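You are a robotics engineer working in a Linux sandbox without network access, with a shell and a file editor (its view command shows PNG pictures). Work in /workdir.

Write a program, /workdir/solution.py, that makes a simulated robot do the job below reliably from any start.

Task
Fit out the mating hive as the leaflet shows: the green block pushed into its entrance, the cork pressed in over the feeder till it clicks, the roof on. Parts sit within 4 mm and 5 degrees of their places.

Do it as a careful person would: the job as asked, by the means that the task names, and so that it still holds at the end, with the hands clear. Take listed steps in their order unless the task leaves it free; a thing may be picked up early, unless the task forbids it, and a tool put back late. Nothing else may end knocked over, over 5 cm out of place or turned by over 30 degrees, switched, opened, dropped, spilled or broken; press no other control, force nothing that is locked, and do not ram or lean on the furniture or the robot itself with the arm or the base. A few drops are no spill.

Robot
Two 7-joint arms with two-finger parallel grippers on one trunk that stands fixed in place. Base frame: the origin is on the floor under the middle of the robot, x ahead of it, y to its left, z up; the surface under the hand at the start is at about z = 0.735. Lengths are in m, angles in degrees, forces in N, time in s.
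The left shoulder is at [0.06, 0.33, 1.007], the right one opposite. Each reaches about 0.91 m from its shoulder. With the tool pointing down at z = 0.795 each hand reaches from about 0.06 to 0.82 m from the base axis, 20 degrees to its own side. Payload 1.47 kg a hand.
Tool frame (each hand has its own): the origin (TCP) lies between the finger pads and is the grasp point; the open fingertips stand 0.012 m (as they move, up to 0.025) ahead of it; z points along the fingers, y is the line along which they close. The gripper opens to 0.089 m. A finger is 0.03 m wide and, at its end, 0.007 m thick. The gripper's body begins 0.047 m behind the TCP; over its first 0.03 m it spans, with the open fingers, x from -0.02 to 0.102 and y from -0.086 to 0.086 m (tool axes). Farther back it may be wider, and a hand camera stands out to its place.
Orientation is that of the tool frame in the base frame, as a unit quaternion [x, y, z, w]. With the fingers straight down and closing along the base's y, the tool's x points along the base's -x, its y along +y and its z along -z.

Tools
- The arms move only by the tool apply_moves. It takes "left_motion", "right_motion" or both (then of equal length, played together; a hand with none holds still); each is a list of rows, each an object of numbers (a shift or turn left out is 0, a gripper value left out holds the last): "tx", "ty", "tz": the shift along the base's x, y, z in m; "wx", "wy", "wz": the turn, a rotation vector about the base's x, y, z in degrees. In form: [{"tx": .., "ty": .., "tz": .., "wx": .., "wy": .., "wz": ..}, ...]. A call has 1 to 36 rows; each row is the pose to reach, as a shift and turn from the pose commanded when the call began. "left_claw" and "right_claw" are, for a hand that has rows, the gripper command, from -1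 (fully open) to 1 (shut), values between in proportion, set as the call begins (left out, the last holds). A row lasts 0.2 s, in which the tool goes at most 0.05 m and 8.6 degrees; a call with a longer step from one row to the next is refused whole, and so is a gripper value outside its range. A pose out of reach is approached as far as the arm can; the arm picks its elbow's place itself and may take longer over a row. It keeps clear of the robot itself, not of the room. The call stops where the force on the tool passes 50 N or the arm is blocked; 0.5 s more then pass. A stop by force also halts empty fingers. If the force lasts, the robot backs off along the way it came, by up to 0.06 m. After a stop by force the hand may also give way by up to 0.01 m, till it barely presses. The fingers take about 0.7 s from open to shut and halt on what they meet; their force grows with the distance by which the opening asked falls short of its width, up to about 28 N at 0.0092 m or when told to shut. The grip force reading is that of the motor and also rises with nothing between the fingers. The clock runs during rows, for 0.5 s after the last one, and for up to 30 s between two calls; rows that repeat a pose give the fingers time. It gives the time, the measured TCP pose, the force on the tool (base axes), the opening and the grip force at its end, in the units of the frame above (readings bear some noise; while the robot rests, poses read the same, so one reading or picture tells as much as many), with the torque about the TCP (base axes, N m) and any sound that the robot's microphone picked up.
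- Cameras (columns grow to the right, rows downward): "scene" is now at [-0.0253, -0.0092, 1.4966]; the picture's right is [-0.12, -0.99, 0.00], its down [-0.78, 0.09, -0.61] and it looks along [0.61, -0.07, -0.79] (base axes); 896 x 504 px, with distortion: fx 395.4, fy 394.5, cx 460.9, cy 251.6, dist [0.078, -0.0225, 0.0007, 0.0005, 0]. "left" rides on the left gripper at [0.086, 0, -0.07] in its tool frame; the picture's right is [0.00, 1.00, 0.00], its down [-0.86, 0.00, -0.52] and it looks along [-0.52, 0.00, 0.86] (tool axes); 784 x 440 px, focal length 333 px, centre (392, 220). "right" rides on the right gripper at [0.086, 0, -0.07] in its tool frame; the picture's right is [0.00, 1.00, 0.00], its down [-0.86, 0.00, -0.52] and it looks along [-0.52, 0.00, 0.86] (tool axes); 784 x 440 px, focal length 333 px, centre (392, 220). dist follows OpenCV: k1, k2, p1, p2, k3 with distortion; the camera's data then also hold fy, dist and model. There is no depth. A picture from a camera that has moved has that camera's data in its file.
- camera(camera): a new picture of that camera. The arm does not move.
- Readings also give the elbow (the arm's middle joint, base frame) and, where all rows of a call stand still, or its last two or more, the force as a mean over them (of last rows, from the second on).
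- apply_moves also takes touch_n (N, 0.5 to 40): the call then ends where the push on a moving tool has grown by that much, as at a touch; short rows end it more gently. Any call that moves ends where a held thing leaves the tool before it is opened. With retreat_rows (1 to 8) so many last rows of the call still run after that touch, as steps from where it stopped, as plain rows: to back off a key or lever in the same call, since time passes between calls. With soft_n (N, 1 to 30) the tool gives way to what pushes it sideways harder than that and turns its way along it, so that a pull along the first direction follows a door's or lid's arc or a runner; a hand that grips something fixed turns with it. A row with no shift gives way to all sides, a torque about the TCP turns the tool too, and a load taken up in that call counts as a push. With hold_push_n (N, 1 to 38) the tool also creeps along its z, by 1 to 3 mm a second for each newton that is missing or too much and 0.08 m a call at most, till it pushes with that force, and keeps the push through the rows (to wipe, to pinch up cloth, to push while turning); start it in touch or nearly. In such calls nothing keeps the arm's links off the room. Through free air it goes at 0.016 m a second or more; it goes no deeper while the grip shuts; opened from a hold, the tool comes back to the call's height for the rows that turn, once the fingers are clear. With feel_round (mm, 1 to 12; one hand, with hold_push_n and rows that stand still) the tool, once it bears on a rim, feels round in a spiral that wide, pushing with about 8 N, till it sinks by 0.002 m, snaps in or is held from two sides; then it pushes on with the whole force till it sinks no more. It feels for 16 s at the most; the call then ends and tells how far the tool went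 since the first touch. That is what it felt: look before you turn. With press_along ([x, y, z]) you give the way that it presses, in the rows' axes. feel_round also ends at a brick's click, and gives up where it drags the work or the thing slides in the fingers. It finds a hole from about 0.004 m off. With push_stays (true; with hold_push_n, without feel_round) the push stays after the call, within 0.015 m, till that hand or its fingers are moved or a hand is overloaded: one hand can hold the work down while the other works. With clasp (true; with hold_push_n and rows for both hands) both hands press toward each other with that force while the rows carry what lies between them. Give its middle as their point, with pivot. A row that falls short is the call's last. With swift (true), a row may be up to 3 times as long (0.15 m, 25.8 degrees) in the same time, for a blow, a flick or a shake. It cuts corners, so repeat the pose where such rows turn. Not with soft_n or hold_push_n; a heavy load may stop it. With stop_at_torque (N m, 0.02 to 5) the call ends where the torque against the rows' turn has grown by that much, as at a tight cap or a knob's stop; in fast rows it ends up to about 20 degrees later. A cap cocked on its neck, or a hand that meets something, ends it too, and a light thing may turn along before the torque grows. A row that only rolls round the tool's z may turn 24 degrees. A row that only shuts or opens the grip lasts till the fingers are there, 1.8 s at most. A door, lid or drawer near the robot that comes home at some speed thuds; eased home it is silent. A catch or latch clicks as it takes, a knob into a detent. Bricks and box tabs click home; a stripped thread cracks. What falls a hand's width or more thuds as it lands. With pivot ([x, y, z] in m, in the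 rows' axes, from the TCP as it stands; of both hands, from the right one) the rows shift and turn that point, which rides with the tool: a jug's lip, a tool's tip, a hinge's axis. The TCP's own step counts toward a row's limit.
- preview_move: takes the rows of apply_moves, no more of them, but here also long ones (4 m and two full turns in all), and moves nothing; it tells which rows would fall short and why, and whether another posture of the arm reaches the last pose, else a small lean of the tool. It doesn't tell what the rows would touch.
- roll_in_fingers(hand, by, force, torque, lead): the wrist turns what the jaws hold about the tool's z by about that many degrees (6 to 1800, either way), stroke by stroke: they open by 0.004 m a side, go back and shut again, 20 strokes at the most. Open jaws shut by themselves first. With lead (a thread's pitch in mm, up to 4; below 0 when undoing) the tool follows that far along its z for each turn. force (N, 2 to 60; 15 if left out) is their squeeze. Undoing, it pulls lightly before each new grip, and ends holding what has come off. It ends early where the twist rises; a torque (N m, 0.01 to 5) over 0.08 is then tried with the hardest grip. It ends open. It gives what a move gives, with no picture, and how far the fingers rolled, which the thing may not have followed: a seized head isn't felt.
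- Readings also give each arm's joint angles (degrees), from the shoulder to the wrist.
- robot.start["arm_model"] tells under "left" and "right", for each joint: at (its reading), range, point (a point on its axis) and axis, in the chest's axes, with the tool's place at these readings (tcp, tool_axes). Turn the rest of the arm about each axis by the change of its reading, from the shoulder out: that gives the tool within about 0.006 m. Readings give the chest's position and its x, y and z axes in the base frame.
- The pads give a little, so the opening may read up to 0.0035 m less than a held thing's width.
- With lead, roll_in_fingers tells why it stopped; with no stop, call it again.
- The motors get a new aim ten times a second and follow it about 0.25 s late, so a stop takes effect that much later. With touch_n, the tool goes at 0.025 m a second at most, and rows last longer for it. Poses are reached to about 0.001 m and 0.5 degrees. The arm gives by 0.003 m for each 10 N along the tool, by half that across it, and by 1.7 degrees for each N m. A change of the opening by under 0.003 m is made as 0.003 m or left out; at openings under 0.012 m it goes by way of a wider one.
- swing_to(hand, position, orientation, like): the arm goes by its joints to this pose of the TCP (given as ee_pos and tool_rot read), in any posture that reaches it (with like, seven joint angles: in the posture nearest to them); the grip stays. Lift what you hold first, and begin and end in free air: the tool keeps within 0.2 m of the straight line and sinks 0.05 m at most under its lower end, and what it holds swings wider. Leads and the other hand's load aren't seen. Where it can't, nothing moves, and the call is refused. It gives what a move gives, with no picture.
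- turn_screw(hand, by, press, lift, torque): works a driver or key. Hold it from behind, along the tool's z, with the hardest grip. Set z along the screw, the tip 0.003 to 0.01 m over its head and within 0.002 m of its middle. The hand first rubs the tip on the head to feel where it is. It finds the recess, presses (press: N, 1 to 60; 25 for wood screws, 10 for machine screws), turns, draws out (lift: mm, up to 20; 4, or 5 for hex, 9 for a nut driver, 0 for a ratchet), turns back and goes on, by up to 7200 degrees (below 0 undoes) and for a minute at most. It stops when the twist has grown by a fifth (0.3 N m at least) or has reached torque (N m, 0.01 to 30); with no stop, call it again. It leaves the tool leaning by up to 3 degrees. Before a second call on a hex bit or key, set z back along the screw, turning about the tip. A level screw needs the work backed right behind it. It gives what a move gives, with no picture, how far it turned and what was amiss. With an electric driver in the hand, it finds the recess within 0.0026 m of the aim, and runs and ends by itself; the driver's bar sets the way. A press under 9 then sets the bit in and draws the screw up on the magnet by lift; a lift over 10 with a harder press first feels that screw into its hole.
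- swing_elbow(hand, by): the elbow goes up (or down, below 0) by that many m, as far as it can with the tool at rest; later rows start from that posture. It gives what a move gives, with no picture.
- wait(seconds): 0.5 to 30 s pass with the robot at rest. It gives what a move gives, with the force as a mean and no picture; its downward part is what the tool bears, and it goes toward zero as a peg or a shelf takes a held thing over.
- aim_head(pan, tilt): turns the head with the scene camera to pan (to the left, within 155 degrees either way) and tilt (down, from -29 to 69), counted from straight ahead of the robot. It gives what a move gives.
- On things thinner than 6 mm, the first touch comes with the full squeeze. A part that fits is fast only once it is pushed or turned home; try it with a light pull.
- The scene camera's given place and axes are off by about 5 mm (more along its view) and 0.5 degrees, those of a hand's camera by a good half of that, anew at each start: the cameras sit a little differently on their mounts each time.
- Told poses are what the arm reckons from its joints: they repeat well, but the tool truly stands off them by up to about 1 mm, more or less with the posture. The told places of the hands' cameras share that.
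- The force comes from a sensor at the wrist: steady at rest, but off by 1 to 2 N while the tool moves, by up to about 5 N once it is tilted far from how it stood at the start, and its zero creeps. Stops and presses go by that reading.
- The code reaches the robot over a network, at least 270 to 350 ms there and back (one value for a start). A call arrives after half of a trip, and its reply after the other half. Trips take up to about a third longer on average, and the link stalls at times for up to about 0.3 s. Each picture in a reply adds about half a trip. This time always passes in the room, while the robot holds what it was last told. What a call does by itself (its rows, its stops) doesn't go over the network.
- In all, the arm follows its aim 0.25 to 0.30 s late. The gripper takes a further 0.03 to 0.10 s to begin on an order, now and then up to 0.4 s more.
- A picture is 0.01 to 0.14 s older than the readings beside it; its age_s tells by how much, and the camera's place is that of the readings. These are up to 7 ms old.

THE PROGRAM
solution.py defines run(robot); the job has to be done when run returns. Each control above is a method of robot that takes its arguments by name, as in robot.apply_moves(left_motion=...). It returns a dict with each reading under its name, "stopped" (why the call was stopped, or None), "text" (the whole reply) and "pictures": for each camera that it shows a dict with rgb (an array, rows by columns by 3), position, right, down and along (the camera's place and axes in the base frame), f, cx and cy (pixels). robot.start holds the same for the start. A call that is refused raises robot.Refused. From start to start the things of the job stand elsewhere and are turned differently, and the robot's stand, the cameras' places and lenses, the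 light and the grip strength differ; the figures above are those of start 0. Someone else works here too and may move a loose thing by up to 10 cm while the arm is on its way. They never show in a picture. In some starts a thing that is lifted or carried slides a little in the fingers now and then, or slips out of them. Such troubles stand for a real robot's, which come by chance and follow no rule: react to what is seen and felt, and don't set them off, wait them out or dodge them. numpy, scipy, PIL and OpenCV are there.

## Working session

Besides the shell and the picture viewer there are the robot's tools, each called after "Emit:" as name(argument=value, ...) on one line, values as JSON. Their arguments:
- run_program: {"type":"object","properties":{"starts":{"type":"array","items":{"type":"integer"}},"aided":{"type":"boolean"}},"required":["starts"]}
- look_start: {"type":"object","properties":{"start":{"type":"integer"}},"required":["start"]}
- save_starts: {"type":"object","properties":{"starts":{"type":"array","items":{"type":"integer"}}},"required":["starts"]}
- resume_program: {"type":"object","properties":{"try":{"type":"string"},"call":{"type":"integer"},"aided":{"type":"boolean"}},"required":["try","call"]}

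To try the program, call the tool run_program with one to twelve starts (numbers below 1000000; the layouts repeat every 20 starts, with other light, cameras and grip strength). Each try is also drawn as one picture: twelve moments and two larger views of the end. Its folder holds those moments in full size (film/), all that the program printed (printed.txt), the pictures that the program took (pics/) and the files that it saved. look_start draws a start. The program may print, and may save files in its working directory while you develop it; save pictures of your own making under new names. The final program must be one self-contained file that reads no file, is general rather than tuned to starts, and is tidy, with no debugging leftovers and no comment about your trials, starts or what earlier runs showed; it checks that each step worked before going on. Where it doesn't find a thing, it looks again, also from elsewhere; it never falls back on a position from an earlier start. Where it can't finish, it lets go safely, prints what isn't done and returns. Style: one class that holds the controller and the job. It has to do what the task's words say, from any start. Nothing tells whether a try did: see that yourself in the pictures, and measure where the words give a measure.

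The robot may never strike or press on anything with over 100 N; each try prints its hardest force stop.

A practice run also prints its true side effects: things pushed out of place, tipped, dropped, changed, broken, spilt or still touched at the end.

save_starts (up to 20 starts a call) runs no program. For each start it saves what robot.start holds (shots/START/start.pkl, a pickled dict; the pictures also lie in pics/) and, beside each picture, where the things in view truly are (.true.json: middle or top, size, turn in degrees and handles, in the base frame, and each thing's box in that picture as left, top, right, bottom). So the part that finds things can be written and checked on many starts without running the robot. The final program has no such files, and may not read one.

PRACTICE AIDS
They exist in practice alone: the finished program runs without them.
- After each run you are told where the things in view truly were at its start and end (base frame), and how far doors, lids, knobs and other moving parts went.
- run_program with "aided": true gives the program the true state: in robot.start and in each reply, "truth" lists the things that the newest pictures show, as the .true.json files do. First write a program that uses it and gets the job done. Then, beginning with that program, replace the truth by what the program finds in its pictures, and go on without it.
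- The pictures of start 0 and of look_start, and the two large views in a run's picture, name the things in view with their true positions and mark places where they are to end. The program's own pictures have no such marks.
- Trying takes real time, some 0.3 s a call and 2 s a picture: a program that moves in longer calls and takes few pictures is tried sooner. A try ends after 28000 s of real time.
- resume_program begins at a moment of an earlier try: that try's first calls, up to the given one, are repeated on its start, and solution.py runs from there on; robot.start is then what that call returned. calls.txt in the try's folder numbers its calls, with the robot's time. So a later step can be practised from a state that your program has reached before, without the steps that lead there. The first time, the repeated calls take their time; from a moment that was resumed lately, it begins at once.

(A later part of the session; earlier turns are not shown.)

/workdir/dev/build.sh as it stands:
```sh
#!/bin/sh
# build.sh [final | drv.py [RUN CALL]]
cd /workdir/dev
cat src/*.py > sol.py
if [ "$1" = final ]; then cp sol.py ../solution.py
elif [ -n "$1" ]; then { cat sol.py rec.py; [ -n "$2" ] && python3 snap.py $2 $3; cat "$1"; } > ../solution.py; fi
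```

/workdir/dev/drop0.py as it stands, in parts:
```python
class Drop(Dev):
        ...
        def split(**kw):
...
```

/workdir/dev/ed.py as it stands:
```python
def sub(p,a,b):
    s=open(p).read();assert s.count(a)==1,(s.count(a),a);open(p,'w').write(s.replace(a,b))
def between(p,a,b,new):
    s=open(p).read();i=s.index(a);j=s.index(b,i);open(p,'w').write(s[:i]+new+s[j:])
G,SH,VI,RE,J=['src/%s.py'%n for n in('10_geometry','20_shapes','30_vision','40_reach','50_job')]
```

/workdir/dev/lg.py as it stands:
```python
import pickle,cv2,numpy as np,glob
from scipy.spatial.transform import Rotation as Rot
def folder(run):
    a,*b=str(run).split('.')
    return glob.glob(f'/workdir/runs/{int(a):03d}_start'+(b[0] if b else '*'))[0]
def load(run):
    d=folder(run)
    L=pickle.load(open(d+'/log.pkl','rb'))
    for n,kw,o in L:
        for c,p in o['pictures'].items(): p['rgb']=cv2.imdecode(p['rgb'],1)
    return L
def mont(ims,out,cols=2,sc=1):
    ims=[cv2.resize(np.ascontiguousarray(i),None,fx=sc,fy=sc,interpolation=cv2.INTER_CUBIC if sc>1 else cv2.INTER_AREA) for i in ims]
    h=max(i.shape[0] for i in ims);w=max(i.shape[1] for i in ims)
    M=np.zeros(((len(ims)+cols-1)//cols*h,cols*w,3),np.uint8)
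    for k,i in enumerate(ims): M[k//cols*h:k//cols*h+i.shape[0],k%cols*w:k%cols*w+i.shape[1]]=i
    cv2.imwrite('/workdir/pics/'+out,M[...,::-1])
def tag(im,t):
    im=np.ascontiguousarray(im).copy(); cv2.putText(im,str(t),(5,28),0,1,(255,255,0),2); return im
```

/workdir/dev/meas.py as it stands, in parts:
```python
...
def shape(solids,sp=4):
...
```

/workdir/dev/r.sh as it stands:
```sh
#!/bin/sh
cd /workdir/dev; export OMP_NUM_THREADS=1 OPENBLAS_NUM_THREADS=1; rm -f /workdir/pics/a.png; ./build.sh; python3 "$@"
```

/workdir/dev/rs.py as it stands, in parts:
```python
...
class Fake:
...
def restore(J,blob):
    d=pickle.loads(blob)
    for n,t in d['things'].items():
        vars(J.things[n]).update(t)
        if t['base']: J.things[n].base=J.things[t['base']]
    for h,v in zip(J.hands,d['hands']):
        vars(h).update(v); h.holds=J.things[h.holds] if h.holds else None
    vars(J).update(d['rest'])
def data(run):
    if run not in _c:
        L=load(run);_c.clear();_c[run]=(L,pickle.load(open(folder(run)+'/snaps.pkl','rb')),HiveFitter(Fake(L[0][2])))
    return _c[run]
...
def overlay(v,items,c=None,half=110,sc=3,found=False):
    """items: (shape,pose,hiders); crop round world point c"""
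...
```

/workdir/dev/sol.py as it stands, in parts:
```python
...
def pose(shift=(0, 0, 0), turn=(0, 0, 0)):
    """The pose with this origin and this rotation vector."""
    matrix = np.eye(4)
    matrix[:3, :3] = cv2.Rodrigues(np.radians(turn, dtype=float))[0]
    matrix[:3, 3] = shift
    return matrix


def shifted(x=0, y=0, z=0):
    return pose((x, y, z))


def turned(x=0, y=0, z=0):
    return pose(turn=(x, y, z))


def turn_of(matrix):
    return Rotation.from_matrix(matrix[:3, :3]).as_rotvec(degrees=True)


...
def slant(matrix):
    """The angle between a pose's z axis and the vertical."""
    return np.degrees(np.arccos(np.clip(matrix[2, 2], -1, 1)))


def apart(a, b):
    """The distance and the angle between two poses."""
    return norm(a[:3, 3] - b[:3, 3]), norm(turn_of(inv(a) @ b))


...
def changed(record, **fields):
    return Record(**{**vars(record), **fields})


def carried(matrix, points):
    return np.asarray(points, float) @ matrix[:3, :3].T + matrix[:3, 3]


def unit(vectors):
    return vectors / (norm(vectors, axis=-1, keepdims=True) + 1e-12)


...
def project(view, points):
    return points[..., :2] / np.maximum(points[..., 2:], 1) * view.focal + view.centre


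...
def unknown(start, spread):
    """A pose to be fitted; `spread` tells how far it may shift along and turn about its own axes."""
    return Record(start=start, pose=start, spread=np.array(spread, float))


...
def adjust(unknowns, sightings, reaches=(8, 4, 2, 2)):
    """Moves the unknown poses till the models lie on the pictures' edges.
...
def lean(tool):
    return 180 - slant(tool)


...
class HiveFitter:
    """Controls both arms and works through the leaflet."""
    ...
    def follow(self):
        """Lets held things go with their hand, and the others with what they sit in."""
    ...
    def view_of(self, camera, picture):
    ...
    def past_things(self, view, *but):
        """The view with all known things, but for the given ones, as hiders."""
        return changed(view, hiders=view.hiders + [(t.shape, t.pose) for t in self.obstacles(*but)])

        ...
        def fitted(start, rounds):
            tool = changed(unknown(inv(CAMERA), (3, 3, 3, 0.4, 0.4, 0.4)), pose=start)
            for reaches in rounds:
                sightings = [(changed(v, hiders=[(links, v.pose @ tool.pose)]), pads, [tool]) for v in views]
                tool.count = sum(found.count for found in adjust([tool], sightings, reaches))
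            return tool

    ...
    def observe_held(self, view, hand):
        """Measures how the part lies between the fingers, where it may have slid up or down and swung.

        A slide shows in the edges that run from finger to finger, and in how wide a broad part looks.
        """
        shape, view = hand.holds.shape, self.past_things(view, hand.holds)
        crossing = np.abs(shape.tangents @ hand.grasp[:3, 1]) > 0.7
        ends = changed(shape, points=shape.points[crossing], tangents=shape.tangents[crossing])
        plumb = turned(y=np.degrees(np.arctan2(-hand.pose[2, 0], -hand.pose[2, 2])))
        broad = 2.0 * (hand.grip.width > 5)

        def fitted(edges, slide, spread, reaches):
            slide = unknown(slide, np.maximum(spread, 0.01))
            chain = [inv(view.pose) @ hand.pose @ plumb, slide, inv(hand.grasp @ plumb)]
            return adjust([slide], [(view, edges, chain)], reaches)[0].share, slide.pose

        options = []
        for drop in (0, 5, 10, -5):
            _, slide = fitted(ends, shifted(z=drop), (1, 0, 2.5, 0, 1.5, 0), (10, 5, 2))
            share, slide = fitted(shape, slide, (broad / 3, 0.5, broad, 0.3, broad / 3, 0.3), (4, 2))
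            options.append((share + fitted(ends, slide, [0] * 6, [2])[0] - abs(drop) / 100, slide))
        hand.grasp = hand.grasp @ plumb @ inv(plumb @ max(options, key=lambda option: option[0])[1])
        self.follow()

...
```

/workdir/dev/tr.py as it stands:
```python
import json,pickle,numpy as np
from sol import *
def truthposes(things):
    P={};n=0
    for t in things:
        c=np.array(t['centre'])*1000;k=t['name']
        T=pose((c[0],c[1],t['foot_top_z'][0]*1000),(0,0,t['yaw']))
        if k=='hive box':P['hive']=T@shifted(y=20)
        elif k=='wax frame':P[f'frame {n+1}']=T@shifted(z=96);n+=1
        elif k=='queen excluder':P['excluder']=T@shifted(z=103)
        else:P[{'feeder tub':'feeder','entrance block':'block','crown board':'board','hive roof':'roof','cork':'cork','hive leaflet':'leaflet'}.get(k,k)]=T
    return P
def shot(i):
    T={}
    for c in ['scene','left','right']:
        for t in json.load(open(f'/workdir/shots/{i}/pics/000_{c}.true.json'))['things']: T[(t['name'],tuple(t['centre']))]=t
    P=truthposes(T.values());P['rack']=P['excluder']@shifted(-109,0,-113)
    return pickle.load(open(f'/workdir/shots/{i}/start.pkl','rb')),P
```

```bash
cd /workdir/dev; cat > h1.py <<'E'
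# held-view cache: all camera calls made while holding
from rs import *
import sys,glob
out=[]
for run in sys.argv[1:]:
    L,S,J=data(run)
    for k,(n,kw,o) in enumerate(L):
        if n=='camera' and kw['camera']!='scene' and k-1 in S:
            restore(J,S[k-1]);h=J.hands[kw['camera']=='right']
            if h.holds and h.holds.seats: out.append((run,k,S[k-1],o,{s:L[k-1][2][s] for s in L[k-1][2] if s not in('pictures','truth','text')}))
for o in out:
    for p in o[3]['pictures'].values(): p['rgb']=cv2.imencode('.png',p['rgb'])[1]
pickle.dump(out,open('held.pkl','wb'));print(len(out))
E
./r.sh h1.py 20.20 20.21 20.22 20.23 20.24 20.25 20.26 20.30 20.31 20.32 20.36 20.38 17.0 17.6 17.8 17.14 17.15
cat > h2.py <<'E'
from rs import *
import sys,time
H=pickle.load(open('held.pkl','rb'))
J=HiveFitter(Fake(shot(0)[0]))
NM={'excluder':'queen excluder','feeder':'feeder tub','block':'entrance block','board':'crown board','roof':'hive roof','cork':'cork','frame':'wax frame'}
def each(kind):
    prev=None
    for run,k,snap,o,r in H:
        restore(J,snap);c=list(o['pictures'])[0];h=J.hands[c=='right']
        if not h.holds.name.startswith(kind): continue
        p=dict(o['pictures'][c]);p['rgb']=cv2.imdecode(p['rgb'],1)
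        v=J.view_of(c,p);v.raw=p['rgb'];v.k=f'{run} {k}'
        T=[x for x in o['truth'] if x['name']==NM[h.holds.name.split()[0]]]
        yield run,k,v,h,T
def err(h,T):
    t=h.holds;c=carried(t.pose,t.shape.middle)
    if not T: return np.zeros(3),0,0
    x=min(T,key=lambda x:norm(np.array(x['centre'])*1000-c))
    return (c-np.array(x['centre'])*1000)@t.pose[:3,:3],slant(t.pose),x['tilt']
if __name__=='__main__':
  for run,k,v,h,T in each(sys.argv[1]):
    old=h.grasp;t0=time.time();J.observe_held(v,h);D=inv(h.grasp)@old;e,s,t=err(h,T)
    if len(sys.argv)>2 or abs(s-t)>1.2 or norm(e)>3: print(run,k,'lean %.0f'%lean(h.grip.tool),'change',D[:3,3],turn_of(D),'err',e,'tilt %.1f true %d'%(s,t),'%.1fs'%(time.time()-t0))
E
python3 h2.py exclu all
```

```text
308
20.20 54 lean 10 change [-0.06 -0.01 -0.19] [0.06 0.17 0.01] err [ 0.1  -0.97  0.23] tilt 0.3 true 0 0.1s
20.21 68 lean 0 change [ 0.69 -0.28  1.53] [-0.53 -0.89  0.05] err [-1.1  -1.06 -1.17] tilt 1.1 true 0 0.1s
20.21 75 lean 0 change [-0.19 -0.    3.81] [-0.18 -0.49  0.08] err [-0.55 -3.16 -3.73] tilt 0.6 true 5 0.1s
20.21 82 lean 0 change [-0.01 -0.05  0.03] [-0.   -0.04  0.04] err [-0.59 -3.39 -4.45] tilt 0.2 true 5 0.1s
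20.21 88 lean 0 change [ 0.05 -0.07 -0.14] [-0.03  0.17  0.02] err [-1.1  -3.37 -4.3 ] tilt 0.1 true 5 0.1s
20.21 94 lean 0 change [ 0.03 -0.01 -0.08] [0.01 0.1  0.03] err [-0.97 -3.3  -3.81] tilt 0.1 true 5 0.1s
20.21 100 lean 0 change [-0.01  0.    0.01] [ 0.03 -0.03  0.03] err [-0.85 -2.62 -3.64] tilt 0.1 true 5 0.1s
20.21 113 lean 0 change [-0.44 -0.02 -1.38] [ 0.06  0.33 -0.06] err [ 1.41 -4.01  4.09] tilt 0.4 true 4 0.1s
20.21 119 lean 0 change [-0.03  0.3  -0.08] [0.33 0.02 0.06] err [ 0.84 -3.8   3.73] tilt 0.2 true 4 0.1s
20.21 125 lean 0 change [-0.3   0.36  8.21] [ 0.19 -0.61 -0.08] err [ 1.86 -5.1  -3.87] tilt 0.6 true 4 0.1s
20.21 132 lean 0 change [0.03 0.02 0.  ] [-0.07 -0.04 -0.07] err [ 1.35 -5.04 -4.29] tilt 0.1 true 5 0.1s
20.21 138 lean 0 change [-0.4   0.11  1.7 ] [-0.04 -1.24 -0.03] err [ 1.16 -6.93 -6.04] tilt 1.2 true 5 0.1s
20.21 145 lean 0 change [-0.44  0.    1.56] [-0.16 -1.2  -0.01] err [ 1.76 -8.58 -8.03] tilt 1.2 true 7 0.1s
20.22 83 lean 10 change [1.2  0.05 2.23] [-0.07  0.28 -0.01] err [-0.51  0.26 -2.15] tilt 0.6 true 0 0.1s
20.23 43 lean 0 change [1.1  0.11 0.37] [-0.03 -0.01 -0.04] err [ 1.72 -0.05 -1.18] tilt 0.2 true 0 0.1s
20.24 44 lean 0 change [ 1.46 -0.15  0.61] [-0.04 -0.06  0.1 ] err [ 0.77 -0.05 -0.38] tilt 0.1 true 0 0.1s
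20.25 80 lean 0 change [-0.18  0.08  0.28] [-0.04 -0.13 -0.04] err [-1.43  0.13  0.57] tilt 0.4 true 0 0.1s
20.26 83 lean 0 change [1.16 0.15 6.36] [-0.04 -0.44 -0.03] err [-0.52  0.13 -1.24] tilt 0.7 true 1 0.1s
20.30 59 lean 0 change [ 1.19 -0.    0.19] [ 0.21 -0.18 -0.01] err [ 0.    0.55 -0.23] tilt 0.3 true 0 0.1s
20.30 65 lean 0 change [ 0.11  0.   -0.17] [-0.08 -0.09 -0.03] err [-0.12  0.97  0.13] tilt 0.4 true 0 0.1s
20.31 87 lean 0 change [1.16 0.08 1.76] [-0.15 -0.65 -0.08] err [-0.37 -0.52 -1.59] tilt 0.6 true 0 0.1s
20.31 94 lean 0 change [-0.17 -0.12  0.25] [-0.11 -0.24  0.02] err [-0.96 -0.11 -1.81] tilt 0.1 true 1 0.1s
20.31 100 lean 0 change [ 0.06 -0.11 -0.18] [-0.08  0.21 -0.02] err [-1.2   0.39 -1.17] tilt 0.5 true 1 0.1s
20.32 66 lean 0 change [0.13 0.08 6.32] [-0.1   0.43 -0.04] err [ 0.66 -2.36  1.35] tilt 0.5 true 1 0.1s
20.36 89 lean 0 change [0.98 0.02 0.74] [-0.17 -1.37 -0.08] err [ 0.2  -0.97 -1.61] tilt 1.4 true 0 0.1s
20.36 96 lean 0 change [ 0.93  0.02 -1.4 ] [ 0.05  1.07 -0.06] err [ 0.05  0.79 -0.01] tilt 1.5 true 2 0.1s
20.36 102 lean 0 change [ 0.06  0.02 -0.06] [0.09 0.12 0.01] err [0.03 1.23 0.03] tilt 0.5 true 1 0.1s
20.38 73 lean 0 change [1.28 0.09 0.44] [ 0.18 -0.05 -0.08] err [-0.83 -0.26 -0.17] tilt 0.2 true 0 0.1s
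20.38 79 lean 0 change [ 0.09  0.03 -0.15] [-0.    0.   -0.07] err [-0.23 -0.01  0.15] tilt 0.2 true 0 0.1s
17.8 131 lean 0 change [ 1.9  -0.09 -0.85] [ 0.03 -0.18 -0.09] err [ 0.95  0.34 -0.52] tilt 0.2 true 0 0.1s
17.14 68 lean 0 change [ 0.42  0.2  -0.36] [-0.1  -0.25  0.02] err [-0.81 -0.62 -0.09] tilt 0.8 true 0 0.1s
17.15 52 lean 0 change [-0.13 -0.09 -0.16] [ 0.04 -0.17  0.04] err [-0.1   0.83 -0.59] tilt 0.5 true 0 0.1s
```

```bash
cd /workdir/dev; cat > v1.py <<'E'
from h2 import *
ims=[]
for run,k,v,h,T in each('exclu'):
    if (run,k) in(('20.30',59),('20.31',87),('20.21',75),('20.24',44)):
        old=h.holds.pose;J.observe_held(v,h);P=h.holds.pose
        s=np.sign(carried(inv(P),v.pose[:3,3])[1])
        for c in ((0,51*s,-103),(0,51*s,0),(0,-51*s,0)):
            im=overlay(v,[(h.holds.shape,P,v.hiders)],carried(P,c),(16,16),8)
            u=(project(v,carried(inv(v.pose)@old,c))-project(v,carried(inv(v.pose)@P,c))+16)*8
            cv2.circle(im,tuple(u.astype(int).tolist()),3,(0,255,0),-1);ims.append(im)
mont(ims,'a.png',6)
E
./r.sh v1.py
```

```text
(no output)
```

View /workdir/pics/a.png

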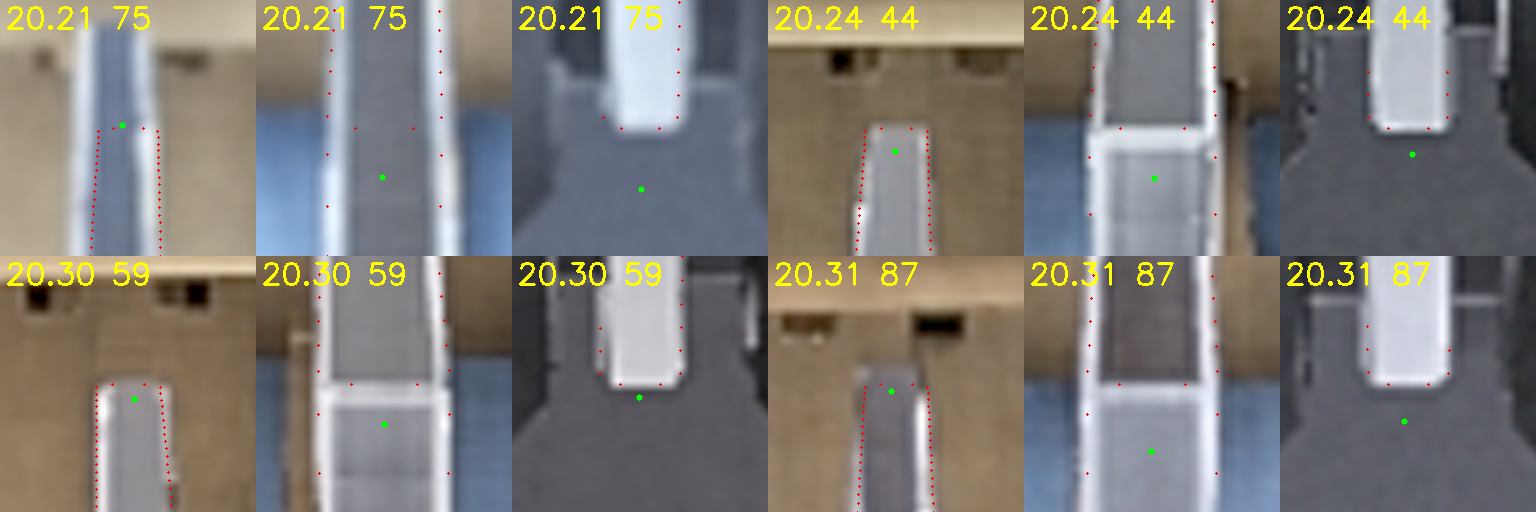

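```bash
cd /workdir/dev; cat > e.py <<'E'
from ed import *
sub(J,'''        for drop in (0, 5, 10, -5):
            _, slide = fitted(ends, shifted(z=drop), (1, 0, 2.5, 0, 1.5, 0), (10, 5, 2))
            share, slide = fitted(shape, slide, (broad / 3, 0.5, broad, 0.3, broad / 3, 0.3), (4, 2))
            options.append((share + fitted(ends, slide, [0] * 6, [2])[0] - abs(drop) / 100, slide))
''','''        for drop, swing in product((0, 5, 10, -5), (0, -4, 4, -8, 8)):
            _, slide = fitted(ends, pose((0, 0, drop), (0, swing, 0)), (1, 0, 2.5, 0, 1.5, 0), (10, 5, 2))
            share, slide = fitted(shape, slide, (broad / 3, 0.5, broad, 0.3, broad / 3, 0.3), (4, 2))
            options.append((share + fitted(ends, slide, [0] * 6, [2])[0] - sum(apart(slide, np.eye(4))) / 100, slide))
''')
E
python3 e.py; for k in exclu frame feeder block board cork roof; do echo $k; ./r.sh h2.py $k; done
```

```text
exclu
20.21 68 lean 0 change [-0.84 -0.35  3.46] [-0.69 -2.52  0.04] err [-1.05 -3.99 -3.21] tilt 2.7 true 0 0.5s
20.21 82 lean 0 change [-0.01 -0.05  0.03] [-0.   -0.04  0.04] err [-0.59 -3.39 -4.45] tilt 0.2 true 5 0.5s
20.21 88 lean 0 change [ 0.05 -0.07 -0.14] [-0.03  0.17  0.02] err [-1.1  -3.37 -4.3 ] tilt 0.1 true 5 0.5s
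20.21 94 lean 0 change [ 0.03 -0.01 -0.08] [0.01 0.1  0.03] err [-0.97 -3.3  -3.81] tilt 0.1 true 5 0.5s
20.21 100 lean 0 change [-0.01  0.    0.01] [ 0.03 -0.03  0.03] err [-0.85 -2.62 -3.64] tilt 0.1 true 5 0.5s
20.21 132 lean 0 change [ 0.34 -0.18 -6.43] [ 0.31  6.05 -0.13] err [0.71 2.26 2.32] tilt 6.2 true 5 0.4s
20.21 138 lean 0 change [ 0.23 -0.14 -6.61] [ 0.41  6.41 -0.14] err [0.4  2.33 2.62] tilt 6.5 true 5 0.4s
20.23 43 lean 0 change [ 0.02  0.11 -0.4 ] [-0.27 -4.19  0.19] err [ 1.94 -5.03 -0.69] tilt 4.4 true 0 0.4s
20.26 83 lean 0 change [-0.07  0.2   7.56] [-0.2  -2.99 -0.03] err [-0.7   3.63 -2.57] tilt 3.3 true 1 0.4s
20.32 66 lean 0 change [-0.19  0.17 11.19] [-0.22 -3.38 -0.03] err [ 0.86 -6.04 -3.84] tilt 3.3 true 1 0.5s
20.36 89 lean 0 change [-0.11 -0.14  2.61] [ 0.03 -2.86 -0.22] err [-0.16 -3.33 -3.6 ] tilt 2.9 true 0 0.5s
frame
20.20 88 lean 15 change [ 1.66 -0.06 -1.32] [-0.06 -2.82  0.23] err [-0.21 -2.29  1.41] tilt 2.9 true 0 0.5s
20.20 91 lean 15 change [ 1.27 -0.05 -0.91] [-0.04 -3.14  0.16] err [-0.21 -2.76  1.72] tilt 3.2 true 0 0.5s
20.20 106 lean 15 change [ 1.82 -0.1  -1.15] [-0.06 -2.75  0.23] err [ 0.16 -2.38  2.49] tilt 2.7 true 0 0.5s
20.20 109 lean 15 change [ 2.29 -0.2  -3.07] [-0.03 -2.81  0.18] err [-0.48 -2.25  3.73] tilt 2.9 true 0 0.6s
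20.20 160 lean 0 change [-1.71 -0.02  0.28] [-0.03  1.13 -0.16] err [-0.28 -0.01  1.53] tilt 1.5 true 0 0.6s
20.22 164 lean 40 change [ 0.36  0.02 -0.9 ] [ 0.01 -0.04 -0.02] err [ 0.81 -1.2   3.34] tilt 0.3 true 0 0.5s
20.22 169 lean 40 change [ 0.02 -0.03  0.02] [ 0.   -0.03 -0.  ] err [ 1.04 -1.58  3.01] tilt 0.4 true 1 0.5s
20.22 172 lean 40 change [ 0.23  0.   -0.58] [-0.01 -0.04  0.01] err [ 0.67 -2.5   3.9 ] tilt 0.4 true 1 0.5s
20.22 243 lean 15 change [ 1.67  0.   -0.63] [-0.05 -2.43  0.17] err [-0.49 -2.2   0.92] tilt 2.5 true 0 0.5s
20.22 246 lean 15 change [ 1.36 -0.02  0.09] [ 0.02 -2.52 -0.04] err [ 0.01 -1.55  0.88] tilt 2.5 true 0 0.5s
20.23 155 lean 0 change [-1.34  0.17 -2.12] [-0.    3.19  0.24] err [0.8  3.85 3.55] tilt 3.4 true 0 0.6s
20.23 158 lean 0 change [ 2.32 -0.4   4.05] [ 0.06 -6.29 -0.3 ] err [-0.8  -3.7  -6.22] tilt 6.2 true 0 0.5s
20.36 213 lean 30 change [ 0.95 -0.06  0.82] [ 0.04 -1.84 -0.05] err [-0.52  0.47 -1.11] tilt 1.9 true 0 0.6s
17.8 254 lean 30 change [1.05 0.1  0.74] [-0.02 -2.07  0.  ] err [-0.89 -1.53 -1.42] tilt 2.1 true 0 0.6s
17.8 284 lean 30 change [ 0.11  0.01 -0.07] [-0.06  0.36  0.1 ] err [ 0.77 -0.32  1.22] tilt 0.6 true 2 0.6s
17.15 107 lean 0 change [ 0.36 -0.11 -4.68] [ 0.01  3.72 -0.18] err [0.2  4.9  4.64] tilt 3.9 true 0 0.6s
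feeder
block
20.20 24 lean 16 change [-1.21 -0.82 -2.23] [0.12 6.64 0.01] err [ 1.46 -2.41  1.23] tilt 6.5 true 4 0.8s
20.20 26 lean 16 change [-0.07 -0.01 -0.03] [ 0.04  0.5  -0.02] err [ 1.39 -2.98  1.68] tilt 0.3 true 2 0.8s
20.20 29 lean 16 change [-0.09  0.    0.18] [-0.02 -0.52  0.03] err [ 1.27 -2.69  1.65] tilt 0.6 true 3 0.7s
20.21 48 lean 12 change [ 0.25 -0.77 -2.06] [0.05 1.62 0.09] err [-0.78 -0.56  2.12] tilt 1.9 true 0 0.8s
20.21 51 lean 12 change [ 0.05 -0.06  0.98] [-0.03 -0.95  0.03] err [-0.42 -0.55  1.25] tilt 0.7 true 2 0.7s
20.22 39 lean 12 change [ 0.33 -0.   -2.48] [-0.    7.23 -0.01] err [-0.36 -2.94  1.47] tilt 7.3 true 5 0.7s
20.22 49 lean 12 change [-0.53  0.    0.65] [-0.01 -0.06  0.01] err [ 0.96 -0.71  1.38] tilt 0.2 true 2 0.7s
20.22 63 lean 12 change [ 0.59 -0.05 -1.79] [ 0.12  2.41 -0.12] err [-0.57 -1.95  1.25] tilt 2.6 true 0 0.7s
20.23 23 lean 30 change [-1.17 -0.08  1.82] [-0.07 -0.59  0.06] err [ 0.32 -0.35 -0.58] tilt 0.5 true 3 0.7s
20.23 26 lean 30 change [ 2.39  0.01 -1.09] [-0.03 -6.52  0.03] err [ 0.52 -0.5  -1.31] tilt 6.6 true 2 0.7s
20.24 23 lean 16 change [ 0.79 -0.01 -2.44] [-0.04  2.46  0.02] err [ 0.17 -2.1   1.11] tilt 2.5 true 0 0.8s
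20.25 24 lean 8 change [ 1.12  1.04 -2.24] [-0.09  3.56  0.12] err [0.85 2.38 2.52] tilt 3.7 true 0 0.8s
20.25 59 lean 16 change [-0.56 -0.55 -2.25] [0.07 2.3  0.01] err [ 1.12 -1.8   0.88] tilt 2.1 true 0 0.8s
20.25 62 lean 16 change [ 0.74 -0.28  0.04] [0.01 1.38 0.04] err [ 0.67 -3.16  0.59] tilt 1.7 true 0 0.8s
20.26 25 lean 22 change [-0.07  0.07  0.85] [-0.01 -2.88  0.02] err [ 0.53 -1.31 -0.71] tilt 3.1 true 0 0.8s
20.26 40 lean 16 change [-0.06 -0.79 -2.2 ] [0.08 2.5  0.12] err [ 1.24 -2.14  1.08] tilt 2.6 true 0 0.8s
20.26 43 lean 16 change [ 1.19 -0.37 -1.46] [ 0.06  0.7  -0.01] err [ 1.95 -4.08  2.16] tilt 0.8 true 2 0.8s
20.30 24 lean 15 change [-0.29  0.17 -0.01] [-0.04  1.6   0.03] err [-0.1  -0.26 -0.42] tilt 1.7 true 0 0.7s
20.30 38 lean 16 change [ 0.67  0.16 -2.08] [ 0.01  2.11 -0.06] err [-0.39 -1.98  0.73] tilt 2.2 true 0 0.7s
20.30 41 lean 16 change [ 0.26 -0.09  0.37] [ 0.01 -0.03  0.02] err [ 0.41 -1.96  0.11] tilt 0.2 true 2 0.7s
20.31 47 lean 16 change [ 0.36 -0.   -0.39] [ 0.06  0.12 -0.07] err [-1.05 -4.26  0.85] tilt 0.5 true 2 0.7s
20.31 61 lean 16 change [-1.19  0.02 -0.76] [ 0.06  6.27 -0.07] err [ 0.15 -1.51 -2.11] tilt 6.6 true 0 0.8s
20.31 64 lean 16 change [-0.02 -0.01  0.06] [-0.   -0.15  0.01] err [ 0.77 -2.45 -0.69] tilt 0.1 true 2 0.8s
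20.32 44 lean 16 change [-0.08 -0.59 -1.21] [ 0.13  1.55 -0.02] err [ 0.84 -1.13  1.01] tilt 1.6 true 0 0.8s
20.36 70 lean 12 change [ 0.94  0.7  -2.76] [-0.04  2.97 -0.12] err [-1.14 -2.35  1.59] tilt 3.2 true 0 0.7s
20.38 24 lean 16 change [-0.45  0.83 -2.73] [-0.19  5.84  0.03] err [-1.04 -0.99  2.07] tilt 6.0 true 4 0.8s
20.38 26 lean 16 change [ 0.44  0.2  -0.5 ] [-0.06  0.11  0.04] err [-1.32 -2.46  1.5 ] tilt 0.0 true 3 0.7s
17.0 24 lean 16 change [ 0.16 -0.56 -1.97] [-0.04  2.09  0.19] err [ 0.39 -1.22  1.49] tilt 2.0 true 0 0.7s
17.6 37 lean 28 change [2.12 0.   6.92] [ 0.04  0.6  -0.04] err [ 0.94  0.39 -5.67] tilt 0.5 true 0 0.8s
17.6 41 lean 28 change [ 0.98  0.   -0.72] [-0.   -0.77  0.01] err [ 0.31 -1.46 -4.67] tilt 0.9 true 1 0.8s
17.6 131 lean 45 change [-2.35  0.11 -3.4 ] [ 0.26 11.14 -0.22] err [ 0.46 -3.77 -5.84] tilt 11.3 true 144 0.8s
17.6 153 lean 30 change [ 4.05  0.47 -1.54] [ 0.07 -5.5  -0.14] err [-0.84 -0.19  1.75] tilt 4.8 true 179 0.7s
17.6 170 lean 30 change [ 2.71  0.15 -1.64] [-0.04 -6.15  0.02] err [ 0.57 -0.95  1.48] tilt 5.7 true 180 0.8s
17.6 172 lean 30 change [ 2.58  0.16 -1.39] [-0.07 -6.12  0.07] err [ 0.87 -0.06  1.33] tilt 5.9 true 179 0.8s
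17.6 175 lean 30 change [ 1.1  -0.1  -0.35] [ 0.02 -6.14 -0.01] err [-0.11 -1.54 -0.6 ] tilt 5.7 true 180 0.8s
17.6 241 lean 135 change [0.59 0.   0.15] [ 0.11 -4.13 -0.1 ] err [ 0.45  9.19 -0.13] tilt 86.1 true 87 0.8s
17.8 51 lean 135 change [-1.17  0.04  0.21] [-0.05  2.96  0.06] err [1.   1.02 0.65] tilt 93.1 true 89 0.8s
17.8 83 lean 45 change [-1.56  0.02 -0.14] [ 0.09  1.44 -0.11] err [ 1.36 -0.13 -0.04] tilt 1.3 true 0 0.6s
17.8 101 lean 16 change [-0.3   0.04 -2.2 ] [ 0.03  2.3  -0.02] err [ 0.65 -1.13  1.16] tilt 2.7 true 0 0.8s
17.14 22 lean 30 change [ 2.72 -0.02 -0.83] [ 0.03 -3.49 -0.02] err [1.54 0.25 0.92] tilt 3.4 true 0 0.8s
17.14 25 lean 30 change [ 1.59  0.11 -0.28] [-0.03 -7.33  0.02] err [ 2.   -0.89 -1.35] tilt 7.0 true 0 0.8s
board
cork
20.22 286 lean 0 change [ 0.15 -0.06  1.27] [ 0.01 -4.61  0.  ] err [-0.73  0.66 -0.67] tilt 4.6 true 0 0.6s
20.23 224 lean 0 change [-0.36  0.02  0.95] [ 0.   -4.44 -0.  ] err [-1.    0.83 -0.09] tilt 4.1 true 1 0.5s
20.26 284 lean 15 change [-1.91 -0.05  1.13] [ 0.    2.79 -0.  ] err [-0.37  0.36 -1.05] tilt 3.0 true 0 0.5s
20.30 195 lean 0 change [-0.4   0.09 -0.78] [-0.01  3.4   0.  ] err [1.48 0.46 0.61] tilt 2.9 true 1 0.5s
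20.36 262 lean 15 change [-1.04  0.01 -0.05] [ 0.    2.64 -0.  ] err [ 0.53  0.73 -0.39] tilt 2.7 true 0 0.5s
17.15 199 lean 0 change [-0.13 -0.01  0.53] [-0.01 -3.23  0.  ] err [-0.64 -0.07 -1.3 ] tilt 3.2 true 0 0.6s
roof
```

```bash
cd /workdir/dev; cat > h3.py <<'E'
from h2 import *
def obs(self,view,hand,starts,spread,reaches,pen,sp2):
        shape, view = hand.holds.shape, self.past_things(view, hand.holds)
        crossing = np.abs(shape.tangents @ hand.grasp[:3, 1]) > 0.7
        ends = changed(shape, points=shape.points[crossing], tangents=shape.tangents[crossing])
        plumb = turned(y=np.degrees(np.arctan2(-hand.pose[2, 0], -hand.pose[2, 2])))
        broad = 2.0 * (hand.grip.width > 5)
        def fitted(edges, slide, spread, reaches):
            slide = unknown(slide, np.maximum(spread, 0.01))
            chain = [inv(view.pose) @ hand.pose @ plumb, slide, inv(hand.grasp @ plumb)]
            return adjust([slide], [(view, edges, chain)], reaches)[0].share, slide.pose
        options = []
        for drop in starts:
            _, slide = fitted(ends, shifted(z=drop), (spread[0], 0, spread[1], 0, spread[2], 0), reaches)
            share, slide = fitted(shape, slide, (broad*sp2[0], 0.5, broad*sp2[1], 0.3, broad*sp2[2], 0.3), (4, 2))
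            options.append((share + fitted(ends, slide, [0] * 6, [2])[0] - abs(drop) *pen, slide))
        hand.grasp = hand.grasp @ plumb @ inv(plumb @ max(options, key=lambda option: option[0])[1])
        self.follow()
V=[((0,5,10,-5),(1,2.5,1.5),(10,5,2),.01,(1/3,1,1/3)),
   ((0,3,6,9,12,-4),(.7,1.5,.6),(6,3,2),.01,(.2,.5,.15)),
   ((0,3,6,9,12,-4),(.5,1.5,.3),(6,3,2),.01,(.1,.5,.1)),
   ((0,4,8,12,-4),(.3,2.5,.15),(8,4,2),.01,(.1,.5,.05)),
   ((0,4,8,12,-4),(.5,2.5,.3),(8,4,2),.02,(.05,.2,.05)),
   ((0,),(.01,.01,.01),(2,),.01,(0,0,0))]
if __name__=='__main__':
  E=[[] for _ in V];ids=[];last=None
  for run,k,v,h,T in each(sys.argv[1]):
    if not T or h.grip.slanted or (run=='20.21' and k>70): continue
    key=(run,h.holds.name,h.grip.tool.tobytes())
    if key==last: continue
    last=key;g=h.grasp;ids.append((run,k))
    for e,var in zip(E,V):
        h.grasp=g;obs(J,v,h,*var);t=h.holds;c=carried(t.pose,t.shape.middle)-h.offset
        x=min(T,key=lambda x:norm(np.array(x['centre'])*1000-c));d=c-np.array(x['centre'])*1000
        e.append([d@unit(h.pose[:3,0]*(1,1,0)),d[2],slant(t.pose)-x['tilt'],turn_of(inv(h.grasp)@g)[1]])
  E=np.array(E)
  for e in E: print(len(e),'mean',e.mean(0),'sd',e.std(0),'max',abs(e).max(0))
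  for j in np.flatnonzero(abs(E[:-1,:,1]).max(0)>2.2): print(ids[j],E[:,j,1],E[:,j,3])
E
for k in exclu frame block; do echo $k; ./r.sh h3.py $k; done
```

```text
exclu
15 mean [-0.58 -0.67  0.39 -0.23] sd [0.66 0.89 0.46 0.44] max [2.05 2.03 1.4  1.37]
15 mean [-0.82 -1.84  0.3   0.12] sd [0.57 2.14 0.39 0.26] max [1.72 6.18 0.85 0.54]
15 mean [-1.01 -1.63  0.14  0.01] sd [0.6  1.63 0.43 0.06] max [1.88 4.79 0.94 0.15]
15 mean [-1.18 -2.28  0.15 -0.  ] sd [0.6  3.   0.39 0.01] max [ 2.31 10.4   0.9   0.03]
15 mean [-1.05 -1.57  0.14  0.  ] sd [0.55 1.28 0.42 0.06] max [1.73 3.86 0.95 0.12]
15 mean [-1.2   0.6   0.15  0.  ] sd [0.6  2.52 0.39 0.  ] max [2.21 7.86 0.83 0.  ]
('20.21', 68) [-1.67 -0.76 -0.83 -3.54 -3.23 -0.14] [-0.89  0.1   0.03 -0.01 -0.04  0.  ]
('20.22', 83) [ -2.03  -1.41  -3.8  -10.4   -2.99  -0.06] [ 0.28  0.27 -0.02  0.01 -0.02 -0.  ]
('20.23', 43) [-0.17 -4.4  -1.51 -2.31 -2.04  0.2 ] [-0.01  0.54  0.01 -0.    0.02 -0.  ]
('20.24', 44) [-0.56 -0.48 -1.03 -3.6  -0.8   0.04] [-0.06  0.51  0.04 -0.01  0.07  0.  ]
('20.26', 83) [-0.76 -1.81  1.12 -3.73  0.67  5.61] [-0.44 -0.28  0.15 -0.03  0.08  0.  ]
('20.30', 59) [-0.41 -1.32 -2.01 -2.97 -2.61 -0.21] [-0.18 -0.04  0.03  0.01  0.08  0.  ]
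('20.31', 87) [-1.4  -5.17 -1.11 -1.35 -1.32  0.35] [-0.65  0.26  0.05  0.01  0.03 -0.  ]
('20.32', 66) [ 1.54  1.73 -4.79 -5.18 -3.86  7.86] [ 0.43  0.24 -0.06 -0.01 -0.07  0.  ]
('20.36', 89) [-1.69 -4.49 -4.71 -0.99 -0.98 -0.96] [-1.37  0.01 -0.02  0.    0.    0.  ]
('20.38', 73) [-0.18 -0.95 -1.74  3.87 -2.46  0.26] [-0.05  0.04  0.04  0.    0.04  0.  ]
('17.8', 131) [-0.37 -6.18 -1.2  -1.21 -1.2  -1.24] [-0.18  0.53  0.    0.    0.   -0.  ]
frame
58 mean [0.02 0.09 0.17 0.01] sd [0.73 0.77 0.38 0.28] max [1.84 2.04 0.91 0.87]
58 mean [0.01 0.08 0.12 0.01] sd [0.69 0.83 0.36 0.13] max [1.75 3.33 0.9  0.33]
58 mean [ 0.03 -0.06  0.12  0.  ] sd [0.73 1.26 0.35 0.1 ] max [2.23 6.69 0.85 0.38]
58 mean [ 0.08  0.07  0.1  -0.01] sd [0.74 1.02 0.36 0.03] max [1.97 3.2  0.89 0.07]
58 mean [ 0.03  0.01  0.12 -0.  ] sd [0.67 0.77 0.36 0.09] max [1.98 1.87 0.89 0.36]
58 mean [0.21 0.61 0.11 0.  ] sd [0.78 1.53 0.37 0.  ] max [2.03 6.87 0.9  0.  ]
('20.20', 88) [ 1.4   3.33 -1.25 -2.5   0.76  0.57] [-0.03 -0.02 -0.03 -0.01 -0.01 -0.  ]
('20.22', 119) [-0.02  0.77  3.41  3.2   0.34 -0.09] [ 0.69  0.03 -0.02 -0.01  0.01  0.  ]
('20.32', 101) [-0.89 -0.72 -0.56  2.38 -0.5   0.01] [-0.04  0.07  0.08 -0.02  0.07  0.  ]
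('20.36', 210) [-1.46 -1.33 -2.57 -1.12 -1.05 -1.24] [0.02 0.02 0.08 0.01 0.01 0.  ]
('17.14', 104) [-0.16 -0.22 -6.69 -1.27 -0.51 -1.58] [ 0.12  0.09  0.17  0.02  0.36 -0.  ]
block
26 mean [ 0.84  0.48 -5.45  1.61] sd [ 1.18  1.6  34.45  2.26] max [  3.16   5.34 177.63   7.05]
26 mean [-0.    0.09 -6.87  0.44] sd [ 0.69  1.61 34.28  0.73] max [  1.46   5.46 178.03   2.2 ]
26 mean [ 0.    0.1  -7.32  0.03] sd [ 0.52  1.6  34.2   0.13] max [  1.11   5.44 178.15   0.28]
26 mean [ 0.07  0.22 -7.34  0.01] sd [ 0.53  1.56 34.2   0.03] max [  1.09   5.39 178.18   0.07]
26 mean [ 0.06  0.22 -7.33  0.03] sd [ 0.52  1.58 34.2   0.09] max [  1.1    5.43 178.14   0.22]
26 mean [ 0.01  0.53 -7.35 -0.  ] sd [ 0.51  0.88 34.21  0.  ] max [  1.01   2.56 178.23   0.  ]
('20.21', 48) [2.5  1.99 1.18 1.23 1.21 0.84] [ 1.8   1.16  0.02  0.02  0.04 -0.  ]
('20.22', 39) [2.38 3.82 3.88 3.93 3.96 2.56] [ 7.05  0.02  0.    0.    0.01 -0.  ]
('17.6', 37) [-5.34 -5.46 -5.44 -5.39 -5.43  1.36] [-0.78 -0.36 -0.15 -0.04 -0.11 -0.  ]
```

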